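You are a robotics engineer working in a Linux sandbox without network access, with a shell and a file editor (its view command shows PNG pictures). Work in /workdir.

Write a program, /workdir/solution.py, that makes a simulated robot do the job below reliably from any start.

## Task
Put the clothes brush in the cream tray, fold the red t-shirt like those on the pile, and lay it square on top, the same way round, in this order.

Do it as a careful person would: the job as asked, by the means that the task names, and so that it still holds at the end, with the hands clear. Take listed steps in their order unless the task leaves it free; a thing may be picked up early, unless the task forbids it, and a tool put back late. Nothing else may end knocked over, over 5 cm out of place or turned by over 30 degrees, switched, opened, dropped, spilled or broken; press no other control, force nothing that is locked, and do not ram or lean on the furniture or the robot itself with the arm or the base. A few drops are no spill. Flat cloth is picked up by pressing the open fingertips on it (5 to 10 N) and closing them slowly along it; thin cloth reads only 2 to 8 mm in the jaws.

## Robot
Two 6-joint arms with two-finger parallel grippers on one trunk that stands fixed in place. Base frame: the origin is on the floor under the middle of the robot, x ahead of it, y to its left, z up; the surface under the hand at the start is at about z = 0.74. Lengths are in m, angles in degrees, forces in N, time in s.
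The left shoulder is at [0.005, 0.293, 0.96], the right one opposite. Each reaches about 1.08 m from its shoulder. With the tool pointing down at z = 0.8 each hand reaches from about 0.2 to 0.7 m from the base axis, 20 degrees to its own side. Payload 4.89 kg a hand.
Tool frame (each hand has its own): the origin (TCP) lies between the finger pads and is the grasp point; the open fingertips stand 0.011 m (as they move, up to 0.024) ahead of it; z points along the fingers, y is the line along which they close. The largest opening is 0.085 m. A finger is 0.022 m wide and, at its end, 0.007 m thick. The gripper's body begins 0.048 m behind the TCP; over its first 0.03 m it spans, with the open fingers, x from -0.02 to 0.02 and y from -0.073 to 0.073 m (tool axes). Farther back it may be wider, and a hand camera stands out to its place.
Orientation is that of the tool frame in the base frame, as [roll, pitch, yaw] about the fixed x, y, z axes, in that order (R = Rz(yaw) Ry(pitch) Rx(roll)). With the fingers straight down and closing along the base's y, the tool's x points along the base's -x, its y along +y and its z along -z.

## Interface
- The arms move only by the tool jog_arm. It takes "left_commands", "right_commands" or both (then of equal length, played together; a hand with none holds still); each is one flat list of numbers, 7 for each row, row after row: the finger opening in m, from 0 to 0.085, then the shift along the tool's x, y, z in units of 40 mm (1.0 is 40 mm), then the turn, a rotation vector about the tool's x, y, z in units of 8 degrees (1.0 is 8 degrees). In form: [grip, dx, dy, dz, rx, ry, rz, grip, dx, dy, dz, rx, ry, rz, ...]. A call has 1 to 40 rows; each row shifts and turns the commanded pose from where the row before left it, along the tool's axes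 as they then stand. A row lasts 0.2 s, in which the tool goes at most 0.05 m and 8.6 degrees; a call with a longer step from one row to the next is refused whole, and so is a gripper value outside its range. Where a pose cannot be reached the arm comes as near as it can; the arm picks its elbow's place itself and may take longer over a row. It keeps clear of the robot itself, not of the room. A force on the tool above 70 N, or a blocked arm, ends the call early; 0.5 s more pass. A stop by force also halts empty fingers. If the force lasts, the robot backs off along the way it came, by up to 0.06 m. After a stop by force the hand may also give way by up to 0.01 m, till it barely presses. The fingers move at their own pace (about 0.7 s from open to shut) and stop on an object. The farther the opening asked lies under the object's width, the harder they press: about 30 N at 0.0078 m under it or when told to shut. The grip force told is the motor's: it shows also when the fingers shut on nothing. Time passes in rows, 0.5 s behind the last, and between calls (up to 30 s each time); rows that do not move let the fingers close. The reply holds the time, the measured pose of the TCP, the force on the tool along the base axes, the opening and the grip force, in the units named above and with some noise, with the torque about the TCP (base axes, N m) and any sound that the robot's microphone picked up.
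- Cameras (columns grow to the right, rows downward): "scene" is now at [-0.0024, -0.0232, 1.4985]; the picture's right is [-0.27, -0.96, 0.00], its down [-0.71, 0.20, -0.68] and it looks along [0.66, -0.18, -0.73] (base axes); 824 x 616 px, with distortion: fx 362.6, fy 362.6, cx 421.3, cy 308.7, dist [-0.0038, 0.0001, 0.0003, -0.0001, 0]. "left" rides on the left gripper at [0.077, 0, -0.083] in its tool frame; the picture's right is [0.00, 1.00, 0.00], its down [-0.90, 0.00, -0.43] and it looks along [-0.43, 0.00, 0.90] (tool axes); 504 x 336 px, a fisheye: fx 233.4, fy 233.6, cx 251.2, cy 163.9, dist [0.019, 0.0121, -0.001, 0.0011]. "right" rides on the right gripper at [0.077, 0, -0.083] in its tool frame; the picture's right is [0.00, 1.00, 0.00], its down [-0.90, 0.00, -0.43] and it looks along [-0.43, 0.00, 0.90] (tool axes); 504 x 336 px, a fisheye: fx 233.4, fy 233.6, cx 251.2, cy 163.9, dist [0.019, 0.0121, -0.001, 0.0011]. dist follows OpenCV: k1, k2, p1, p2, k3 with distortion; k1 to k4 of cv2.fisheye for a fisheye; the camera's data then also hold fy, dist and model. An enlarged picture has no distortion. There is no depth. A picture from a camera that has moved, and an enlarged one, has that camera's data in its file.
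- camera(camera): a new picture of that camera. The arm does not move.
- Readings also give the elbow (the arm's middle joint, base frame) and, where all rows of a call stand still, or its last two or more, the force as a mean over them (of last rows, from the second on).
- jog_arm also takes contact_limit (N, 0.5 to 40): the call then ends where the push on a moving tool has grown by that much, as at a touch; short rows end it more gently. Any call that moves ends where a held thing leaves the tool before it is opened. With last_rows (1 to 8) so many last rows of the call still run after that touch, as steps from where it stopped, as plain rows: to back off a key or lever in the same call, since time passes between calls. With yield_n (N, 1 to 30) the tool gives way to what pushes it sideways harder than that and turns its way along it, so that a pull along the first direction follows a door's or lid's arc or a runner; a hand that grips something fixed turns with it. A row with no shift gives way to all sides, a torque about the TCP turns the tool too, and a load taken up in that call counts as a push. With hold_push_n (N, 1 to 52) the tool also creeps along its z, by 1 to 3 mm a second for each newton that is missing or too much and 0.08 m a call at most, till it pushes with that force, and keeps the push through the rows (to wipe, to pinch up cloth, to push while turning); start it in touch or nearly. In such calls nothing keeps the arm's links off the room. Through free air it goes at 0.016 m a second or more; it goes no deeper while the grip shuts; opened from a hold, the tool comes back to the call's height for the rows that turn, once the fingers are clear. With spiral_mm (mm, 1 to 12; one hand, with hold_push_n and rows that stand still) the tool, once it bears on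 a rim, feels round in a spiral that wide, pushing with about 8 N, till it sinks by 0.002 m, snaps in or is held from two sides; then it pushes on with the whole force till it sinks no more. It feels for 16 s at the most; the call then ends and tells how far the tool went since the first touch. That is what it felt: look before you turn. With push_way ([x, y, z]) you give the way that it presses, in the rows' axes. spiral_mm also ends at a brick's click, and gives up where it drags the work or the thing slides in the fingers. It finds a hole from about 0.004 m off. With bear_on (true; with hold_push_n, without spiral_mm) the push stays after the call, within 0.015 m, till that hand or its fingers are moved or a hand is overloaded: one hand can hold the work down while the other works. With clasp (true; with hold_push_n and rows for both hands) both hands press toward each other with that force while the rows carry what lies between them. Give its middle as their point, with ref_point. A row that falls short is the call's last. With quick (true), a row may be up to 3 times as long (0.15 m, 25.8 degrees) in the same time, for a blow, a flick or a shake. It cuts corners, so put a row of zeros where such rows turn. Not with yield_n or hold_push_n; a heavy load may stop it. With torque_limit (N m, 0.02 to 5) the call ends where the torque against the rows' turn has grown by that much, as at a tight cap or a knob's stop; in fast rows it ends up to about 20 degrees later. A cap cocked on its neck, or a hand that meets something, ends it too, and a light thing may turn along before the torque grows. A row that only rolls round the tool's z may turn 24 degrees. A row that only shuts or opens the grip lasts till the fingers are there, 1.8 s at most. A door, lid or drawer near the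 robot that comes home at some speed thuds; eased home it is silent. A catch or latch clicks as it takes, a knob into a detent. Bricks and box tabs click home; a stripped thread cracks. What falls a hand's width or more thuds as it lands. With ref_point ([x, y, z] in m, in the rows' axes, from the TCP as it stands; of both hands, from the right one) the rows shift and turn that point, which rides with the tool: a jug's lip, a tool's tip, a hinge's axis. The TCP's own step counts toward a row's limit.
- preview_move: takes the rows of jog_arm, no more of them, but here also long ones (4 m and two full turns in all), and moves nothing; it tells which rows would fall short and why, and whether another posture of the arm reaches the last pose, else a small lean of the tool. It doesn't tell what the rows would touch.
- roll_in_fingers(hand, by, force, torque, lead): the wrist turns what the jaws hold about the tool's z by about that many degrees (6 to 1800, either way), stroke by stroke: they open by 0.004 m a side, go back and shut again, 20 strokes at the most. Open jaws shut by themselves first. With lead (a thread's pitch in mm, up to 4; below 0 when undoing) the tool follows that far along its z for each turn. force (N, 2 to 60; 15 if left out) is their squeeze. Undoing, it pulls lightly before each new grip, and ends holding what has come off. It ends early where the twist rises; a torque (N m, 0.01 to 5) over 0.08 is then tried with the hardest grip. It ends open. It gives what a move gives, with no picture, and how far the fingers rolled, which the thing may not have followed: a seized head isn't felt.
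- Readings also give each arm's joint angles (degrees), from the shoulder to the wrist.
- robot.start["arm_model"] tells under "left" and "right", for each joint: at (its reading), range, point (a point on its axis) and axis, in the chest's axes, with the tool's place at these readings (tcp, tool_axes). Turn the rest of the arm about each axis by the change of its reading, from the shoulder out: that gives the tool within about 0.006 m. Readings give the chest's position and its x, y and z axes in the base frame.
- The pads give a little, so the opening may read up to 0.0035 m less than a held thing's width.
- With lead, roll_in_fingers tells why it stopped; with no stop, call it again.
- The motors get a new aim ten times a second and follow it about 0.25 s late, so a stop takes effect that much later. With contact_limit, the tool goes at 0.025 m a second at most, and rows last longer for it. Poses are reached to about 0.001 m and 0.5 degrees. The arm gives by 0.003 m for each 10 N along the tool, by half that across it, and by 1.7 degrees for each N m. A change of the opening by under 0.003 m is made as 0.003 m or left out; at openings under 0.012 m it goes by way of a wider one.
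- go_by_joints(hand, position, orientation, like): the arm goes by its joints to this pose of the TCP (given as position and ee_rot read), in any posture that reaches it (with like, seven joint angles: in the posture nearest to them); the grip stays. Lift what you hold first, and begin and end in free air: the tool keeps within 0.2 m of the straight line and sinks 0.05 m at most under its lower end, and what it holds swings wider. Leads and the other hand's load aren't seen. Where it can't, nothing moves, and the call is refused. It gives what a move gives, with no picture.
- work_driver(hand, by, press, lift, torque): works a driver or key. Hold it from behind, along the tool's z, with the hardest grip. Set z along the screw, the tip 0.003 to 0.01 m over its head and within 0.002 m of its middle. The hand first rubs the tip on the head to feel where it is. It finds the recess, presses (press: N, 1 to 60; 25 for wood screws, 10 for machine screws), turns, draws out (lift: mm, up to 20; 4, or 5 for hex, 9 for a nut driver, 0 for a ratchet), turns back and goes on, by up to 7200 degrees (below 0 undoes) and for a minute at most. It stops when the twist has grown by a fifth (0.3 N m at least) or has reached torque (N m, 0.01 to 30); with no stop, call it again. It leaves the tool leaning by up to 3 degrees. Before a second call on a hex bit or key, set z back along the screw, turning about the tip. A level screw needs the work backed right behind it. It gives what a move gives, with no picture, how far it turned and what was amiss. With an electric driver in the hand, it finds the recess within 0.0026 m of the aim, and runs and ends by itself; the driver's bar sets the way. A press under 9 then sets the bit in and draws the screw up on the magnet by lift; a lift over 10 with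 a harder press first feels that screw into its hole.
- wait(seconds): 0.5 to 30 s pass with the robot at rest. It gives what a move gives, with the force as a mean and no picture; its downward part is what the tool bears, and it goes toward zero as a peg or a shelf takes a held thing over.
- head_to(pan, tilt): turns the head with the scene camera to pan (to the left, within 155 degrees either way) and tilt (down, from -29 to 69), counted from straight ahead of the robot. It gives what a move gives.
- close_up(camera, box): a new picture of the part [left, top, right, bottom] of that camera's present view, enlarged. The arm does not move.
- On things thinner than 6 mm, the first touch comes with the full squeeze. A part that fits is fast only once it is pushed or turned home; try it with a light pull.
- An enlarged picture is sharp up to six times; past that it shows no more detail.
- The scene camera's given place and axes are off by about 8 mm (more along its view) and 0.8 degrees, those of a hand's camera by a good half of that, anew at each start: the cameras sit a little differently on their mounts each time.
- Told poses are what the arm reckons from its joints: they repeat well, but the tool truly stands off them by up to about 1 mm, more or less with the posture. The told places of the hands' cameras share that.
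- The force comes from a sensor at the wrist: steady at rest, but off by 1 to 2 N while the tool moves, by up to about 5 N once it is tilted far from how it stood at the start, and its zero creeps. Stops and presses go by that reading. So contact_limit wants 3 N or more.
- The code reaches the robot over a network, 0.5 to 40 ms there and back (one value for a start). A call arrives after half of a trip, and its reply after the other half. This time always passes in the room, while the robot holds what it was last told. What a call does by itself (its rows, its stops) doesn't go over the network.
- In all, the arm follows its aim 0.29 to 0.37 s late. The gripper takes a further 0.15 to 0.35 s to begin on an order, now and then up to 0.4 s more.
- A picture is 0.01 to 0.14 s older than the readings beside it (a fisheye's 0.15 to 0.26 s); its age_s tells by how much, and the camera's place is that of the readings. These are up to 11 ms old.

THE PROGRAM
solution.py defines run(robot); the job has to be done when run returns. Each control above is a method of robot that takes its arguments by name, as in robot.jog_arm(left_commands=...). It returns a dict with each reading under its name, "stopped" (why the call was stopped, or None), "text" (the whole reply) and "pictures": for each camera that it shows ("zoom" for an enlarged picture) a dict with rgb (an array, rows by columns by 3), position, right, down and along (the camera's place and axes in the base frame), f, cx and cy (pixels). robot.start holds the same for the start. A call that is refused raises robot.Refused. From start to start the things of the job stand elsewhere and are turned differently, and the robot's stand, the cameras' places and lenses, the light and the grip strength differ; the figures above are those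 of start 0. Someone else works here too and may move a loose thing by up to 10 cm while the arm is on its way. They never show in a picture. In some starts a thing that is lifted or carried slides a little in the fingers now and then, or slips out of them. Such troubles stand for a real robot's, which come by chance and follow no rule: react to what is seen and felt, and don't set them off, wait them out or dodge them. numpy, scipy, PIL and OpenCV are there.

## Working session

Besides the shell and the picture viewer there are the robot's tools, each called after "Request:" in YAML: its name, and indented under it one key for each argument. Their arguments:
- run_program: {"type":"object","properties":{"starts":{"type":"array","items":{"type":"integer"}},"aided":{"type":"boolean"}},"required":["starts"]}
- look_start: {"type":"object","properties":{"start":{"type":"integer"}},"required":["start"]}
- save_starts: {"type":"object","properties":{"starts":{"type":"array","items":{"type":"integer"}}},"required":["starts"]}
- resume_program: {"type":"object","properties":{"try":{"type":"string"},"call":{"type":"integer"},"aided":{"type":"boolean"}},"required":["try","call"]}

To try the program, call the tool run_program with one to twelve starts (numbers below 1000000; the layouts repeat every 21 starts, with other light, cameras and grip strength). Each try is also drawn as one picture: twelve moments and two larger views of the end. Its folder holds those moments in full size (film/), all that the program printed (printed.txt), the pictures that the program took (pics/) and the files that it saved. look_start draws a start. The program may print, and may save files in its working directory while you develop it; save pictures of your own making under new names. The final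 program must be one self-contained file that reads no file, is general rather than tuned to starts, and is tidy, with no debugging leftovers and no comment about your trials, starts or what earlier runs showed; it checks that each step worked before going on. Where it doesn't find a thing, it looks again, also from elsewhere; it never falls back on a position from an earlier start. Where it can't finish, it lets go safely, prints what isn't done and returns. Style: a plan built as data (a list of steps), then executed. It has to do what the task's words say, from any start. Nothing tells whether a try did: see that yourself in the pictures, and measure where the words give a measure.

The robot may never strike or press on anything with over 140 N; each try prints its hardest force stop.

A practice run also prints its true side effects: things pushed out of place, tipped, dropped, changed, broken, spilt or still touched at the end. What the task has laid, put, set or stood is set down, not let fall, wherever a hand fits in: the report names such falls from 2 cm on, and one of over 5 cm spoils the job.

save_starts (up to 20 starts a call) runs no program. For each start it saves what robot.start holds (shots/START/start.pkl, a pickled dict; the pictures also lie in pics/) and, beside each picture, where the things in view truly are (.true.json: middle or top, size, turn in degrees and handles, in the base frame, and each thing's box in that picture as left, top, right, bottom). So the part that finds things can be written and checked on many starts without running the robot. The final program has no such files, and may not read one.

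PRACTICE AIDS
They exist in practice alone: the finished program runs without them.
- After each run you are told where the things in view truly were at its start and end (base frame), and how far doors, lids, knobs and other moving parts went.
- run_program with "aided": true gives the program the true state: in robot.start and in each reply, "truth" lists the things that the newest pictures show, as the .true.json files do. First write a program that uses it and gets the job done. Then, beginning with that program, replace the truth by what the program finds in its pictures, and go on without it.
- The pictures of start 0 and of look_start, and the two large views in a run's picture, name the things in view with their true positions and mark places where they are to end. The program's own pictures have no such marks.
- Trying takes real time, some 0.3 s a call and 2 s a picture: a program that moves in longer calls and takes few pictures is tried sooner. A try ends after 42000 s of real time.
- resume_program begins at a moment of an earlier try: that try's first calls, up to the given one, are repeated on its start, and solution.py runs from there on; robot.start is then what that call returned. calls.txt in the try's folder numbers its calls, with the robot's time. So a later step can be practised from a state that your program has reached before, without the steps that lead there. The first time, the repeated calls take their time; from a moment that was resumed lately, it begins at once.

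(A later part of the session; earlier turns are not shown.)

```bash
cd /workdir && ls -la . dev runs data && cat runs/014_start19/log.txt | head -150
```

```text
.:
total 84
drwxr-xr-x  8 agent agent  4096 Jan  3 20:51 .
drwxr-xr-x 22 root  root   4096 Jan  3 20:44 ..
drwxr-xr-x  2 agent agent  4096 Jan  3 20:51 data
drwxr-xr-x  2 agent agent  4096 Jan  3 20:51 dev
drwxr-xr-x  2 agent agent  4096 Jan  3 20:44 pics
drwxr-xr-x 30 agent agent  4096 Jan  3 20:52 runs
drwxr-xr-x 22 agent agent  4096 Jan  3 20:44 shots
-rw-r--r--  1 agent agent 42493 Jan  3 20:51 solution.py
drwxr-xr-x  3 agent agent  4096 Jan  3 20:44 start0

data:
total 8
drwxr-xr-x 2 agent agent 4096 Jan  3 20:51 .
drwxr-xr-x 8 agent agent 4096 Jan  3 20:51 ..

dev:
total 124
drwxr-xr-x 2 agent agent 4096 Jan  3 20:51 .
drwxr-xr-x 8 agent agent 4096 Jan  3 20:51 ..
-rw-r--r-- 1 agent agent 1038 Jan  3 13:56 e1.py
-rw-r--r-- 1 agent agent 2982 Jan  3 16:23 e10.py
-rw-r--r-- 1 agent agent 3464 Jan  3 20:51 e11.py
-rw-r--r-- 1 agent agent  844 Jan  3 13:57 e2.py
-rw-r--r-- 1 agent agent 1747 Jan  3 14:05 e3.py
-rw-r--r-- 1 agent agent 2465 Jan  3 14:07 e4.py
-rw-r--r-- 1 agent agent 1677 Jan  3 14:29 e5.py
-rw-r--r-- 1 agent agent 2544 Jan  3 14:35 e6.py
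-rw-r--r-- 1 agent agent  826 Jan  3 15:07 e7.py
-rw-r--r-- 1 agent agent 1910 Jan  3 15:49 e8.py
-rw-r--r-- 1 agent agent  992 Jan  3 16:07 e9.py
-rw-r--r-- 1 agent agent 2613 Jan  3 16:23 fake.py
-rw-r--r-- 1 agent agent 3398 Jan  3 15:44 layouts.json
-rw-r--r-- 1 agent agent 1838 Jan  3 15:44 layouts.py
-rw-r--r-- 1 agent agent 8562 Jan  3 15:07 lib0.py
-rw-r--r-- 1 agent agent 6599 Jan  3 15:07 lib1.py
-rw-r--r-- 1 agent agent 4697 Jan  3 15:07 lib2.py
-rw-r--r-- 1 agent agent 7612 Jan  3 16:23 lib3.py
-rw-r--r-- 1 agent agent 7537 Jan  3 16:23 lib4.py
-rw-r--r-- 1 agent agent 4022 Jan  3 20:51 lib5.py
-rwxr-xr-x 1 agent agent  127 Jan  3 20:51 mk.sh
-rw-r--r-- 1 agent agent  587 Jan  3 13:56 mont.py
-rw-r--r-- 1 agent agent 1206 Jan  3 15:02 tools.py

runs:
total 120
drwxr-xr-x 30 agent agent 4096 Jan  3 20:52 .
drwxr-xr-x  8 agent agent 4096 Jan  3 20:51 ..
drwxr-xr-x  2 agent agent 4096 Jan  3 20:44 003_start8
drwxr-xr-x  2 agent agent 4096 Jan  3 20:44 004_start8
drwxr-xr-x  2 agent agent 4096 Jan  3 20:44 005_start8
drwxr-xr-x  2 agent agent 4096 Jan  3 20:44 006_start8
drwxr-xr-x  2 agent agent 4096 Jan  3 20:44 007_start14
drwxr-xr-x  2 agent agent 4096 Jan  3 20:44 007_start8
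drwxr-xr-x  2 agent agent 4096 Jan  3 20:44 008_start8
drwxr-xr-x  2 agent agent 4096 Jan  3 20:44 009_start13
drwxr-xr-x  2 agent agent 4096 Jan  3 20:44 009_start14
drwxr-xr-x  2 agent agent 4096 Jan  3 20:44 009_start15
drwxr-xr-x  2 agent agent 4096 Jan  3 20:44 009_start19
drwxr-xr-x  2 agent agent 4096 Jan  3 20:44 009_start8
drwxr-xr-x  2 agent agent 4096 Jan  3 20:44 009_start9
drwxr-xr-x  2 agent agent 4096 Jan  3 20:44 010_start1
drwxr-xr-x  2 agent agent 4096 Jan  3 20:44 010_start14
drwxr-xr-x  2 agent agent 4096 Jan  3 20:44 010_start19
drwxr-xr-x  2 agent agent 4096 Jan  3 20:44 010_start3
drwxr-xr-x  2 agent agent 4096 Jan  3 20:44 010_start8
drwxr-xr-x  2 agent agent 4096 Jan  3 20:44 010_start9
drwxr-xr-x  2 agent agent 4096 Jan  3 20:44 011_start8
drwxr-xr-x  2 agent agent 4096 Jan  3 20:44 012_start8
drwxr-xr-x  2 agent agent 4096 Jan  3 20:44 013_start1
drwxr-xr-x  2 agent agent 4096 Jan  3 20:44 013_start13
drwxr-xr-x  2 agent agent 4096 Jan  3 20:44 013_start14
drwxr-xr-x  2 agent agent 4096 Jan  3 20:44 013_start19
drwxr-xr-x  2 agent agent 4096 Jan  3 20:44 013_start8
drwxr-xr-x  2 agent agent 4096 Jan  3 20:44 013_start9
drwxr-xr-x  4 agent agent 4096 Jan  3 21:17 014_start19
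layout 19
tip left [0.431 0.281 0.78 ] score 0.86 [-0.002 -0.008]
tip right [ 0.404 -0.168  0.78 ] score 0.72 [0.002 0.077]
tip left [0.893 0.453 0.78 ] score 0.89 [0.001 0.003]
tip right [ 0.894 -0.348  0.78 ] score 0.87 [-0.011  0.009]
fix [0.0032, 0.0041, -0.0034, -0.0011, 0.0006, -0.0191] res [-0.2  0.3  0.1 -0.2  0.1 -0.2  0.3  0.3 -0.3 -0.1  0.1 -1.6]
     {'top_z': 0.783, 'own_corners': [[0.585, 0.291, 0.742], [0.568, -0.167, 0.742], [0.653, -0.201, 0.741], [0.664, 0.324, 0.751]], 'lies_open': 0.47, 'neck': [0.532, 0.08, 0.742]}
stack a -1.5 length 0.368 top 0.010 {1: [0.135, 0.228, 0.255, 0.237, 0.232, 0.233, 0.236], -1: [0.231, 0.245, 0.298, 0.291, 0.261, 0.252, 0.255]}
   poses cost 31 gap 0.050
pinch3 {'left': (89, -15, 'z 0.0019', 6.7, 0.0053, 22.5), 'right': (89, 10, 'z 0.0008', 3.4, 0.0034, 22.6)} [[6.8, 2.9], [6.4, 4.2]] t 174.1
folded t 176.9 real 92 | l [0.857, 0.16, 0.778] F[-4.6, 1.6, 3.0] o0.0049 g22.9 | r [0.623, 0.157, 0.784] F[4.7, 0.6, 0.7] o0.0034 g22.9
     {'top_z': 0.793, 'own_corners': [[0.596, 0.177, 0.761], [0.568, -0.167, 0.742], [0.653, -0.201, 0.741], [0.717, 0.297, 0.763]], 'lies_open': 0.42, 'neck': [0.531, 0.079, 0.743]}
stack a 7.0 length 0.371 top 0.019 {1: [0.082, 0.148, 0.174, 0.192, 0.214, 0.126, 0.057], -1: [0.25, 0.311, 0.317, 0.306, 0.287, 0.295, 0.201]}
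   poses cost 26 gap 0.051
pinch3 {'left': (-83, 20, 'z 0.0063', 8.0, 0.0072, 21.0), 'right': (97, 0, 'z -0.0003', 5.6, 0.0042, 22.6)} [[1.8, 16.1], [4.5, 12.4], [5.6, 8.5]] t 193.0
folded t 196.1 real 220 | l [0.623, 0.033, 0.78] F[7.1, -0.3, 5.8] o0.0068 g20.0 | r [0.851, 0.052, 0.782] F[-6.9, -0.8, 2.1] o0.0042 g22.8
STOPPED None 
     {'top_z': 0.798, 'own_corners': [[0.597, 0.188, 0.76], [0.585, 0.002, 0.771], [0.607, -0.073, 0.741], [0.718, 0.299, 0.763]], 'lies_open': 0.3, 'neck': [0.526, 0.097, 0.742]}
stack a 43.1 length 0.381 top 0.057 {1: [0.0, 0.038, 0.049, 0.059, 0.053, 0.034, 0.023], -1: [0.23, 0.255, 0.231, 0.283, 0.29, 0.261, 0.24]}
   poses cost 27 gap 0.078
pinch3 {'left': (43, 0, 'z 0.0024', 4.6, 0.0072, 10.0), 'right': (43, 30, 'z 0.0023', 4.2, 0.0072, 5.5)} [[0.8, 1.7], [2.4, 3.0], [5.7, 4.0], [5.5, 4.5]] t 215.0
hang t 219.2 real 424 | l [0.526, 0.087, 1.18] F[-0.4, 0.2, -0.3] o0.0072 g9.6 | r [0.664, -0.061, 1.18] F[0.3, 0.1, -0.7] o0.0042 g22.7
     {'top_z': 1.191, 'own_corners': [[0.557, -0.035, 0.892], [0.582, -0.075, 0.741], [0.622, -0.104, 0.741], [0.508, 0.076, 1.165]], 'lies_open': 0.09, 'neck': [0.511, 0.04, 0.858]}
STOPPED None 
over t 223.9 real 480 | l [0.761, -0.379, 1.169] F[-0.8, 1.0, -1.6] o0.0068 g8.8 | r [0.782, -0.603, 1.17] F[0.3, 0.6, -0.5] o0.0042 g23.2
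     {'top_z': 1.176, 'own_corners': [[0.716, -0.545, 0.87], [0.688, -0.472, 0.781], [0.797, -0.41, 0.771], [0.761, -0.395, 1.147]], 'lies_open': 0.1, 'neck': [0.775, -0.443, 0.841]}
STOPPED None 
laid t 225.1 real 495 | l [0.749, -0.394, 1.152] F[-0.7, 1.0, -1.2] o0.0068 g8.7 | r [0.749, -0.628, 1.138] F[0.7, 0.2, 0.1] o0.0042 g22.9
     {'top_z': 1.156, 'own_corners': [[0.689, -0.562, 0.839], [0.688, -0.473, 0.781], [0.797, -0.411, 0.771], [0.748, -0.409, 1.13]], 'lies_open': 0.11, 'neck': [0.774, -0.453, 0.825]}
     {'top_z': 0.854, 'own_corners': [[0.673, -0.582, 0.798], [0.688, -0.473, 0.782], [0.796, -0.411, 0.772], [0.736, -0.397, 0.78]], 'lies_open': 0.16, 'neck': [0.769, -0.469, 0.792]}
```

```bash
cd /workdir && cat dev/lib0.py dev/lib1.py
```

```text
import time
import numpy as np
import cv2
from scipy.spatial.transform import Rotation as Rot

HANDS = ("left", "right")
np.set_printoptions(legacy="1.25", precision=3, suppress=True)
_print = print


def print(*a):
    with open("log.txt", "a") as f:
        _print(*a, file=f)



def rot_of(rpy):
    return Rot.from_euler("xyz", rpy, degrees=True)


def down(yaw=0.0, lean=0.0, lean_dir=0.0):
    """Fingers down, turned by yaw; the tips lean by `lean` towards the heading lean_dir."""
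    a = np.radians(lean_dir)
    tilt = Rot.from_rotvec(np.radians(lean) * np.array([np.sin(a), -np.cos(a), 0.0]))
    return tilt * rot_of([180, 0, 180 + yaw])


class Bot:
    def __init__(self, robot):
        self.r = robot
        self.s = robot.start
        self.t0 = time.time()
        self.cmd = {h: (self.pos(h), self.rot(h)) for h in HANDS}
        self.grip = {h: (0.0 if self.s[h + "_grasp_force"] > 5 else float(np.clip(self.s[h + "_opening"], 0, 0.085))) for h in HANDS}

    def pos(self, h):
        return np.array(self.s[h + "_position"], float)

    def rot(self, h):
        return rot_of(self.s[h + "_ee_rot"])

    def force(self, h):
        return np.array(self.s[h + "_wrist_force"], float)

    def rows(self, h, poses, p=None, R=None):
        p, R = self.cmd[h]
        out = []
        for q, Q, g in poses:
            d = R.inv().apply(np.asarray(q) - p) / 0.04
            w = np.degrees((R.inv() * Q).as_rotvec()) / 8
            out += [float(g), *map(float, d), *map(float, w)]
            p, R = np.asarray(q), Q
        return out

    def play(self, tracks, **kw):
        n = len(next(iter(tracks.values())))
        for i in range(0, n, 40):
            args = {h + "_commands": self.rows(h, t[i:i + 40]) for h, t in tracks.items()}
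            self.s = self.r.jog_arm(**args, **kw)
            bad = bool(self.s["stopped"])
            for h, t in tracks.items():
                p, R, self.grip[h] = t[min(n, i + 40) - 1]
                self.cmd[h] = (np.asarray(p, float), R)
                if np.linalg.norm(self.pos(h) - p) > 0.012 or (self.rot(h).inv() * R).magnitude() > 0.06:
                    bad = True
            if bad or "hold_push_n" in kw:
                for h in tracks:
                    self.cmd[h] = (self.pos(h), self.rot(h))
            if bad:
                print("STOPPED", str(self.s["stopped"])[:70], self.s["text"].split("head pan")[-1][22:200] if not self.s["stopped"] else "")
                break
        return self.s

    def path(self, legs, step=0.04, turn=8.0):
        """legs: list of {hand: (pos|None, rot|None, grip|None)} (optional 'step', 'n')."""
        hands = [h for h in HANDS if any(h in l for l in legs)]
        cur = {h: (*self.cmd[h], self.grip[h]) for h in hands}
        tr = {h: [] for h in hands}
        for l in legs:
            goal = {}
            n = l.get("n", 1)
            for h in hands:
                g = tuple(l.get(h, ())) + (None,) * 3
                goal[h] = tuple(c if x is None else x for c, x in zip(cur[h], g))
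                n = max(n, int(np.ceil(np.linalg.norm(np.asarray(goal[h][0]) - cur[h][0]) / l.get("step", step) - 1e-6)),
                        int(np.ceil(np.degrees((cur[h][1].inv() * goal[h][1]).magnitude()) / turn - 1e-6)))
            for h in hands:
                p, R, g0 = cur[h]
                q, Q, g = goal[h]
                w = (R.inv() * Q).as_rotvec()
                for k in range(1, n + 1):
                    f = k / n
                    tr[h].append((p + f * (np.asarray(q) - p), R * Rot.from_rotvec(f * w), g0 + f * (g - g0) if l.get("ramp") else g))
                cur[h] = (np.asarray(q, float), Q, g)
        return tr

    def go(self, *legs, step=0.04, turn=8.0, **kw):
        return self.play(self.path(legs, step, turn), **kw)

    def pic(self, cam):
        self.last = self.r.camera(camera=cam)
        return self.last["pictures"][cam]

    def zoom(self, cam, box):
        self.last = self.r.close_up(camera=cam, box=[int(v) for v in box])
        return self.last["pictures"]["zoom"]

    def head(self, pan, tilt):
        self.s = self.r.head_to(pan=float(pan), tilt=float(tilt))
        return self.s

    def show(self, tag=""):
        s = self.s
        print(tag, "t", s["time"], "real %.0f" % (time.time() - self.t0), *[f"| {h[0]} {np.round(s[h+'_position'],3).tolist()} F{s[h+'_wrist_force']} o{s[h+'_opening']} g{s[h+'_grasp_force']}" for h in HANDS])

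    def tell(self):
        t = truth(self.last, "red t-shirt")
        print("    ", t and {k: t[k] for k in t if k in ("own_corners", "neck", "lies_open", "top_z")})


def project(pic, P):
    P = np.asarray(P, float)
    d = P - pic["position"]
    x, y, z = d @ pic["right"], d @ pic["down"], d @ pic["along"]
    k = pic.get("dist")
    if pic.get("model") == "fisheye":
        r = np.hypot(x, y) + 1e-12
        t = np.arctan2(r, z)
        t2 = t * t
        s = t * (1 + t2 * (k[0] + t2 * (k[1] + t2 * (k[2] + t2 * k[3])))) / r
        a, b = x * s, y * s
    else:
        z = np.maximum(z, 1e-3)
        a, b = x / z, y / z
        if k is not None:
            r2 = np.minimum(a * a + b * b, 9)
            s = 1 + r2 * (k[0] + r2 * (k[1] + r2 * k[4]))
            a, b = a * s + 2 * k[2] * a * b + k[3] * (r2 + 2 * a * a), b * s + k[2] * (r2 + 2 * b * b) + 2 * k[3] * a * b
    return np.stack([pic["cx"] + pic["f"] * a, pic["cy"] + pic.get("fy", pic["f"]) * b], -1)


def truth(s, name):
    for t in s.get("truth", []):
        if t["name"] == name:
            return t


def ik(h, p, R):
    """Joint angles (deg) q1,q2,q4,q5,q6,q7 of the elbow-up posture and the stretch of the arm, or None."""
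    sg = 1.0 if h == "left" else -1.0
    M = np.diag([1, sg, 1.0])
    p = M @ np.asarray(p, float)
    z = M @ R.apply([0, 0, 1.0])
    x = M @ R.apply([1.0, 0, 0])
    w = p - 0.242 * z - [0.06, 0.42, 0.96]
    r = np.hypot(w[0], w[1])
    if r < 0.15:
        return None
    phi = np.arctan2(w[1], w[0]) + np.arcsin(0.134 / r)
    f = np.array([np.cos(phi), np.sin(phi), 0])
    n = np.array([-np.sin(phi), np.cos(phi), 0])
    a5 = np.cross(z, n)
    if np.linalg.norm(a5) < 1e-6:
        return None
    a5 /= np.linalg.norm(a5)
    w1 = w - 0.1 * a5
    u, v = w1 @ f, w1[2]
    d = np.hypot(u, v)
    c = (d * d - 0.425 ** 2 - 0.392 ** 2) / (2 * 0.425 * 0.392)
    if abs(c) > 1:
        return None
    q4 = np.arccos(c)
    q2 = np.arctan2(u, v) - np.arctan2(0.392 * np.sin(q4), 0.425 + 0.392 * np.cos(q4))
    q5 = q2 + q4 + np.arctan2(a5[2], a5 @ f)
    q6 = np.arccos(-z @ n)
    q7 = np.arctan2(np.cross(a5, -x) @ -z, -x @ a5)
    return np.degrees([-phi, q2, q4, q5, q6, q7]), d


def plan_view(pic, z, x0=0.2, x1=1.4, y0=-1.0, y1=1.0, res=0.002):
    """Top view: rows run towards the robot (-x), columns to the right (-y)."""
    xs = np.arange(x1, x0, -res)
    ys = np.arange(y1, y0, -res)
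    X, Y = np.meshgrid(xs, ys, indexing="ij")
    uv = project(pic, np.stack([X, Y, np.full_like(X, z)], -1)).astype(np.float32)
    return cv2.remap(np.ascontiguousarray(pic["rgb"]), uv[..., 0], uv[..., 1], cv2.INTER_LINEAR)


BASE = {"left": np.array([0.06, 0.42]), "right": np.array([0.06, -0.42])}
OTHER = {"left": "right", "right": "left"}
SIDE = {"left": 1.0, "right": -1.0}
TZ = 0.74


def tip(g):
    return float(np.interp(g, [0, 0.015, 0.03, 0.045, 0.06, 0.085], [0.0236, 0.0239, 0.0234, 0.0213, 0.0185, 0.0106]))


def heading(h, p):
    d = np.asarray(p[:2]) - BASE[h]
    return np.degrees(np.arctan2(d[1], d[0]))


def radial(h, p, lean, yaw=None):
    a = heading(h, p)
    return down(a if yaw is None else yaw, lean, a)


def red(rgb):
    f = np.log(cv2.GaussianBlur(rgb.astype(np.float32), (0, 0), 0.7) + 4)
    return (f[..., 0] - f[..., 1] - 1.2 * np.maximum(f[..., 1] - f[..., 2], 0) > 0.4) & (f[..., 0] > np.log(22))


def red_points(pic, z=TZ + 0.004, res=0.003):
    m = red(plan_view(pic, z, 0.2, 1.4, -1, 1, res))
    m = cv2.morphologyEx(m.astype(np.uint8), cv2.MORPH_OPEN, np.ones((2, 2)))
    i, j = np.nonzero(m)
    return np.stack([1.4 - res * i, 1 - res * j], 1)


def pinch_legs(grasps, g0=0.06, press=0.0015, over=0.04):
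    """grasps: {hand: (xy, rot)}"""
    at = lambda z, g: {h: ([xy[0], xy[1], TZ + z], R, g) for h, (xy, R) in grasps.items()}
    return [at(tip(g0) + over, g0), dict(at(tip(g0) + 0.006, g0), step=0.025), dict(at(tip(g0) - press, g0), n=2),
            dict(at(tip(g0) - press, g0 * 0.75), n=1), dict(at(tip(g0 * 0.75) - press, g0 * 0.5), n=1), dict(at(tip(g0 * 0.5) - press, g0 * 0.25), n=1),
            dict(at(tip(0) - press, 0.0), n=3)]


from scipy import ndimage


def unit(deg):
    a = np.radians(deg)
    return np.array([np.cos(a), np.sin(a)])


def find_front_edge(pic, centre):
    """Heading of the table's depth direction and the offset of its front edge along it."""
    res = 0.005
    x0, x1, y0, y1 = -0.2, 1.5, -1.3, 1.1
    v = plan_view(pic, TZ, x0, x1, y0, y1, res).astype(np.float32)
    seen = v.sum(2) > 0
    f = np.log(cv2.GaussianBlur(v, (0, 0), 1.0) + 6)
    X, Y = np.meshgrid(np.arange(x1, x0, -res), np.arange(y1, y0, -res), indexing="ij")
    r = np.hypot(X - centre[0], Y - centre[1])
    ref = np.median(f[(r < 0.3) & seen & ~red(v)], axis=0)
    d = f - ref
    lum = d.mean(2)
    chroma = np.linalg.norm(d - lum[..., None], axis=2)
    like = np.exp(-(chroma / 0.07) ** 2 - (lum / 0.5) ** 2)
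    gx, gy = [-g for g in np.gradient(like)]
    ok = cv2.erode(seen.astype(np.uint8), np.ones((9, 9))) > 0
    ok &= (r < 0.95) & (np.hypot(gx, gy) > 0.02)
    P, G = np.stack([X[ok], Y[ok]], 1), np.stack([gx[ok], gy[ok]], 1)
    best = (0, 0, 0)
    for a in np.arange(-70, 70, 0.25):
        n = unit(a)
        s = (P - centre) @ n
        hist, _ = np.histogram(s, np.arange(-0.7, -0.1, res), weights=G @ n)
        hist = ndimage.gaussian_filter1d(hist, 1.0)
        k = np.argmax(hist)
        if hist[k] > best[0]:
            best = (hist[k], a, centre @ n - 0.7 + (k + 0.5) * res)
    return best[1], best[2], like


def auto_lean(h, p, limit=0.77):
    """Smallest outward lean that leaves the elbow bent; inward close to the arm's base."""
    r = np.linalg.norm(np.asarray(p[:2]) - BASE[h])
    if r < 0.42:
        return -min(35.0, (0.42 - r) * 200)
    r = np.sqrt(r * r - 0.134 ** 2)
    top = np.interp(p[2], [0.8, 1.0, 1.3], [40, 70, 120])
    a = np.radians(np.arange(0, top + 0.1, 1.0))
    d = np.hypot(r - 0.242 * np.sin(a) - 0.1 * np.cos(a), p[2] - 0.96 + 0.242 * np.cos(a) - 0.1 * np.sin(a))
    return float(np.degrees(a[np.argmax(d <= max(limit, d.min() + 0.004))]))


def easy(h, p, yaw):
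    r = np.linalg.norm(np.asarray(p[:2]) - BASE[h])
    return down(yaw, auto_lean(h, p), heading(h, p) + SIDE[h] * np.degrees(np.arcsin(0.134 / max(r, 0.3))))


def yaw_of(R):
    z = R.apply([0, 0, 1.0])
    ax = np.cross(z, [0, 0, -1.0])
    n = np.linalg.norm(ax)
    x = (Rot.from_rotvec(ax / n * np.arctan2(n, -z[2])) * R if n > 1e-9 else R).apply([-1.0, 0, 0])
    return np.degrees(np.arctan2(x[1], x[0]))


def wrap(a, period=360):
    return (a + period / 2) % period - period / 2


class Bot2(Bot):
    def fly(self, *legs, step=0.049, **kw):
        """legs: {hand: (pos, yaw|None, grip|None)}; the lean follows from the reach."""
        hands = [h for h in HANDS if any(h in l for l in legs)]
        cur = {h: (self.cmd[h][0], yaw_of(self.cmd[h][1])) for h in hands}
        out = []
        for l in legs:
            goal = {}
            for h in hands:
                g = tuple(l.get(h, ())) + (None,) * 3
                goal[h] = (cur[h][0] if g[0] is None else np.asarray(g[0], float), cur[h][1] if g[1] is None else g[1], g[2])
            st = l.get("step", step)
            n = max(1, *[int(np.ceil(max(np.linalg.norm(goal[h][0] - cur[h][0]) / st, abs(goal[h][1] - cur[h][1]) / 8.3) - 1e-6)) for h in hands])
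            for k in range(1, n + 1):
                row = {}
                for h in hands:
                    p = cur[h][0] + (goal[h][0] - cur[h][0]) * k / n
                    row[h] = (p, easy(h, p, cur[h][1] + (goal[h][1] - cur[h][1]) * k / n), goal[h][2])
                out.append(row)
            cur = {h: goal[h][:2] for h in hands}
        return self.go(*out, step=0.0495, turn=8.5, **kw)

    def pinch(self, grasps, g0=0.06, press=0.001, z0=TZ, over=0.05):
        """grasps: {hand: (xy, pleat heading)}"""
        poses = {}
        for h, (xy, yaw) in grasps.items():
            p = np.array([xy[0], xy[1], z0 + 0.02])
            best = None
            for dev in np.arange(-90, 91, 10):
                y = heading(h, p) + wrap(yaw + dev - heading(h, p), 180)
                for lean in range(0, 41, 5):
                    R = down(y, lean, y)
                    k = ik(h, p + [0, 0, over], R)
                    if k and k[1] < 0.805:
                        c = abs(dev) + 1.5 * lean
                        if best is None or c < best[0]:
                            best = (c, y, lean, R)
                        break
            poses[h] = best[1:]
        def at(z, g, e):
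            out = {}
            for h, (y, lean, R) in poses.items():
                a = np.radians(lean)
                foot = np.array([*grasps[h][0], z0 + z + 0.009 * np.sin(a)])
                out[h] = (foot - R.apply([0, 0, e]), R, g)
            return out
        top = at(over + 0.04, g0, tip(g0))
        self.fly({h: (top[h][0], poses[h][0], g0) for h in poses})
        self.go(at(over, g0, tip(g0)), dict(at(0.008, g0, tip(g0)), step=0.03), at(0.002, g0, tip(g0)), at(-press, g0, tip(g0)), step=0.049, turn=8.5)
        f0 = {h: self.force(h)[2] for h in poses}
        t0 = self.s["time"]
        legs = [at(-press, g0 * f, tip(g0 * f) + 0.0008 * k) for k, f in enumerate((0.66, 0.33, 0))]
        self.go(*legs, at(0.002, 0, tip(0)), at(0.004, 0, tip(0)))
        f1 = {h: self.force(h)[2] for h in poses}
        print("   closing took %.1f" % (self.s["time"] - t0), {h: (self.s[h + "_opening"], self.s[h + "_grasp_force"]) for h in poses})
        self.go(at(0.03, 0, tip(0)))
        print("pinch", {h: (round(poses[h][0]), poses[h][1], f0[h], f1[h], self.s[h + "_opening"], self.s[h + "_grasp_force"]) for h in poses}, "t", self.s["time"])

    def stretch(self, force=3.0, most=0.85):
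        L, R = self.cmd["left"][0], self.cmd["right"][0]
        w = np.linalg.norm(L - R)
        d = (L - R) / w
        e = (most - w) / 2
        self.go({"left": (L + d * e,), "right": (R - d * e,)}, step=0.02, contact_limit=force)
        w = np.linalg.norm(self.pos("left") - self.pos("right"))
        print("taut at %.3f" % w, self.force("left"), self.force("right"), "t", self.s["time"])
        return w

    def let_go(self, hands=HANDS, g=0.04):
        self.go({h: (None, None, g) for h in hands}, {h: (self.cmd[h][0] - self.cmd[h][1].apply([0, 0, 0.06]),) for h in hands})


class Desk:
    def __init__(self, a, d):
        self.a, self.d = a, d
        self.n, self.l = unit(a), unit(a + 90)

    def at(self, u, v, z=0.0):
        return np.array([*((u + self.d) * self.n + v * self.l), TZ + z])

    def uv(self, p):
        return np.array([np.asarray(p)[..., :2] @ self.n - self.d, np.asarray(p)[..., :2] @ self.l]).T
```

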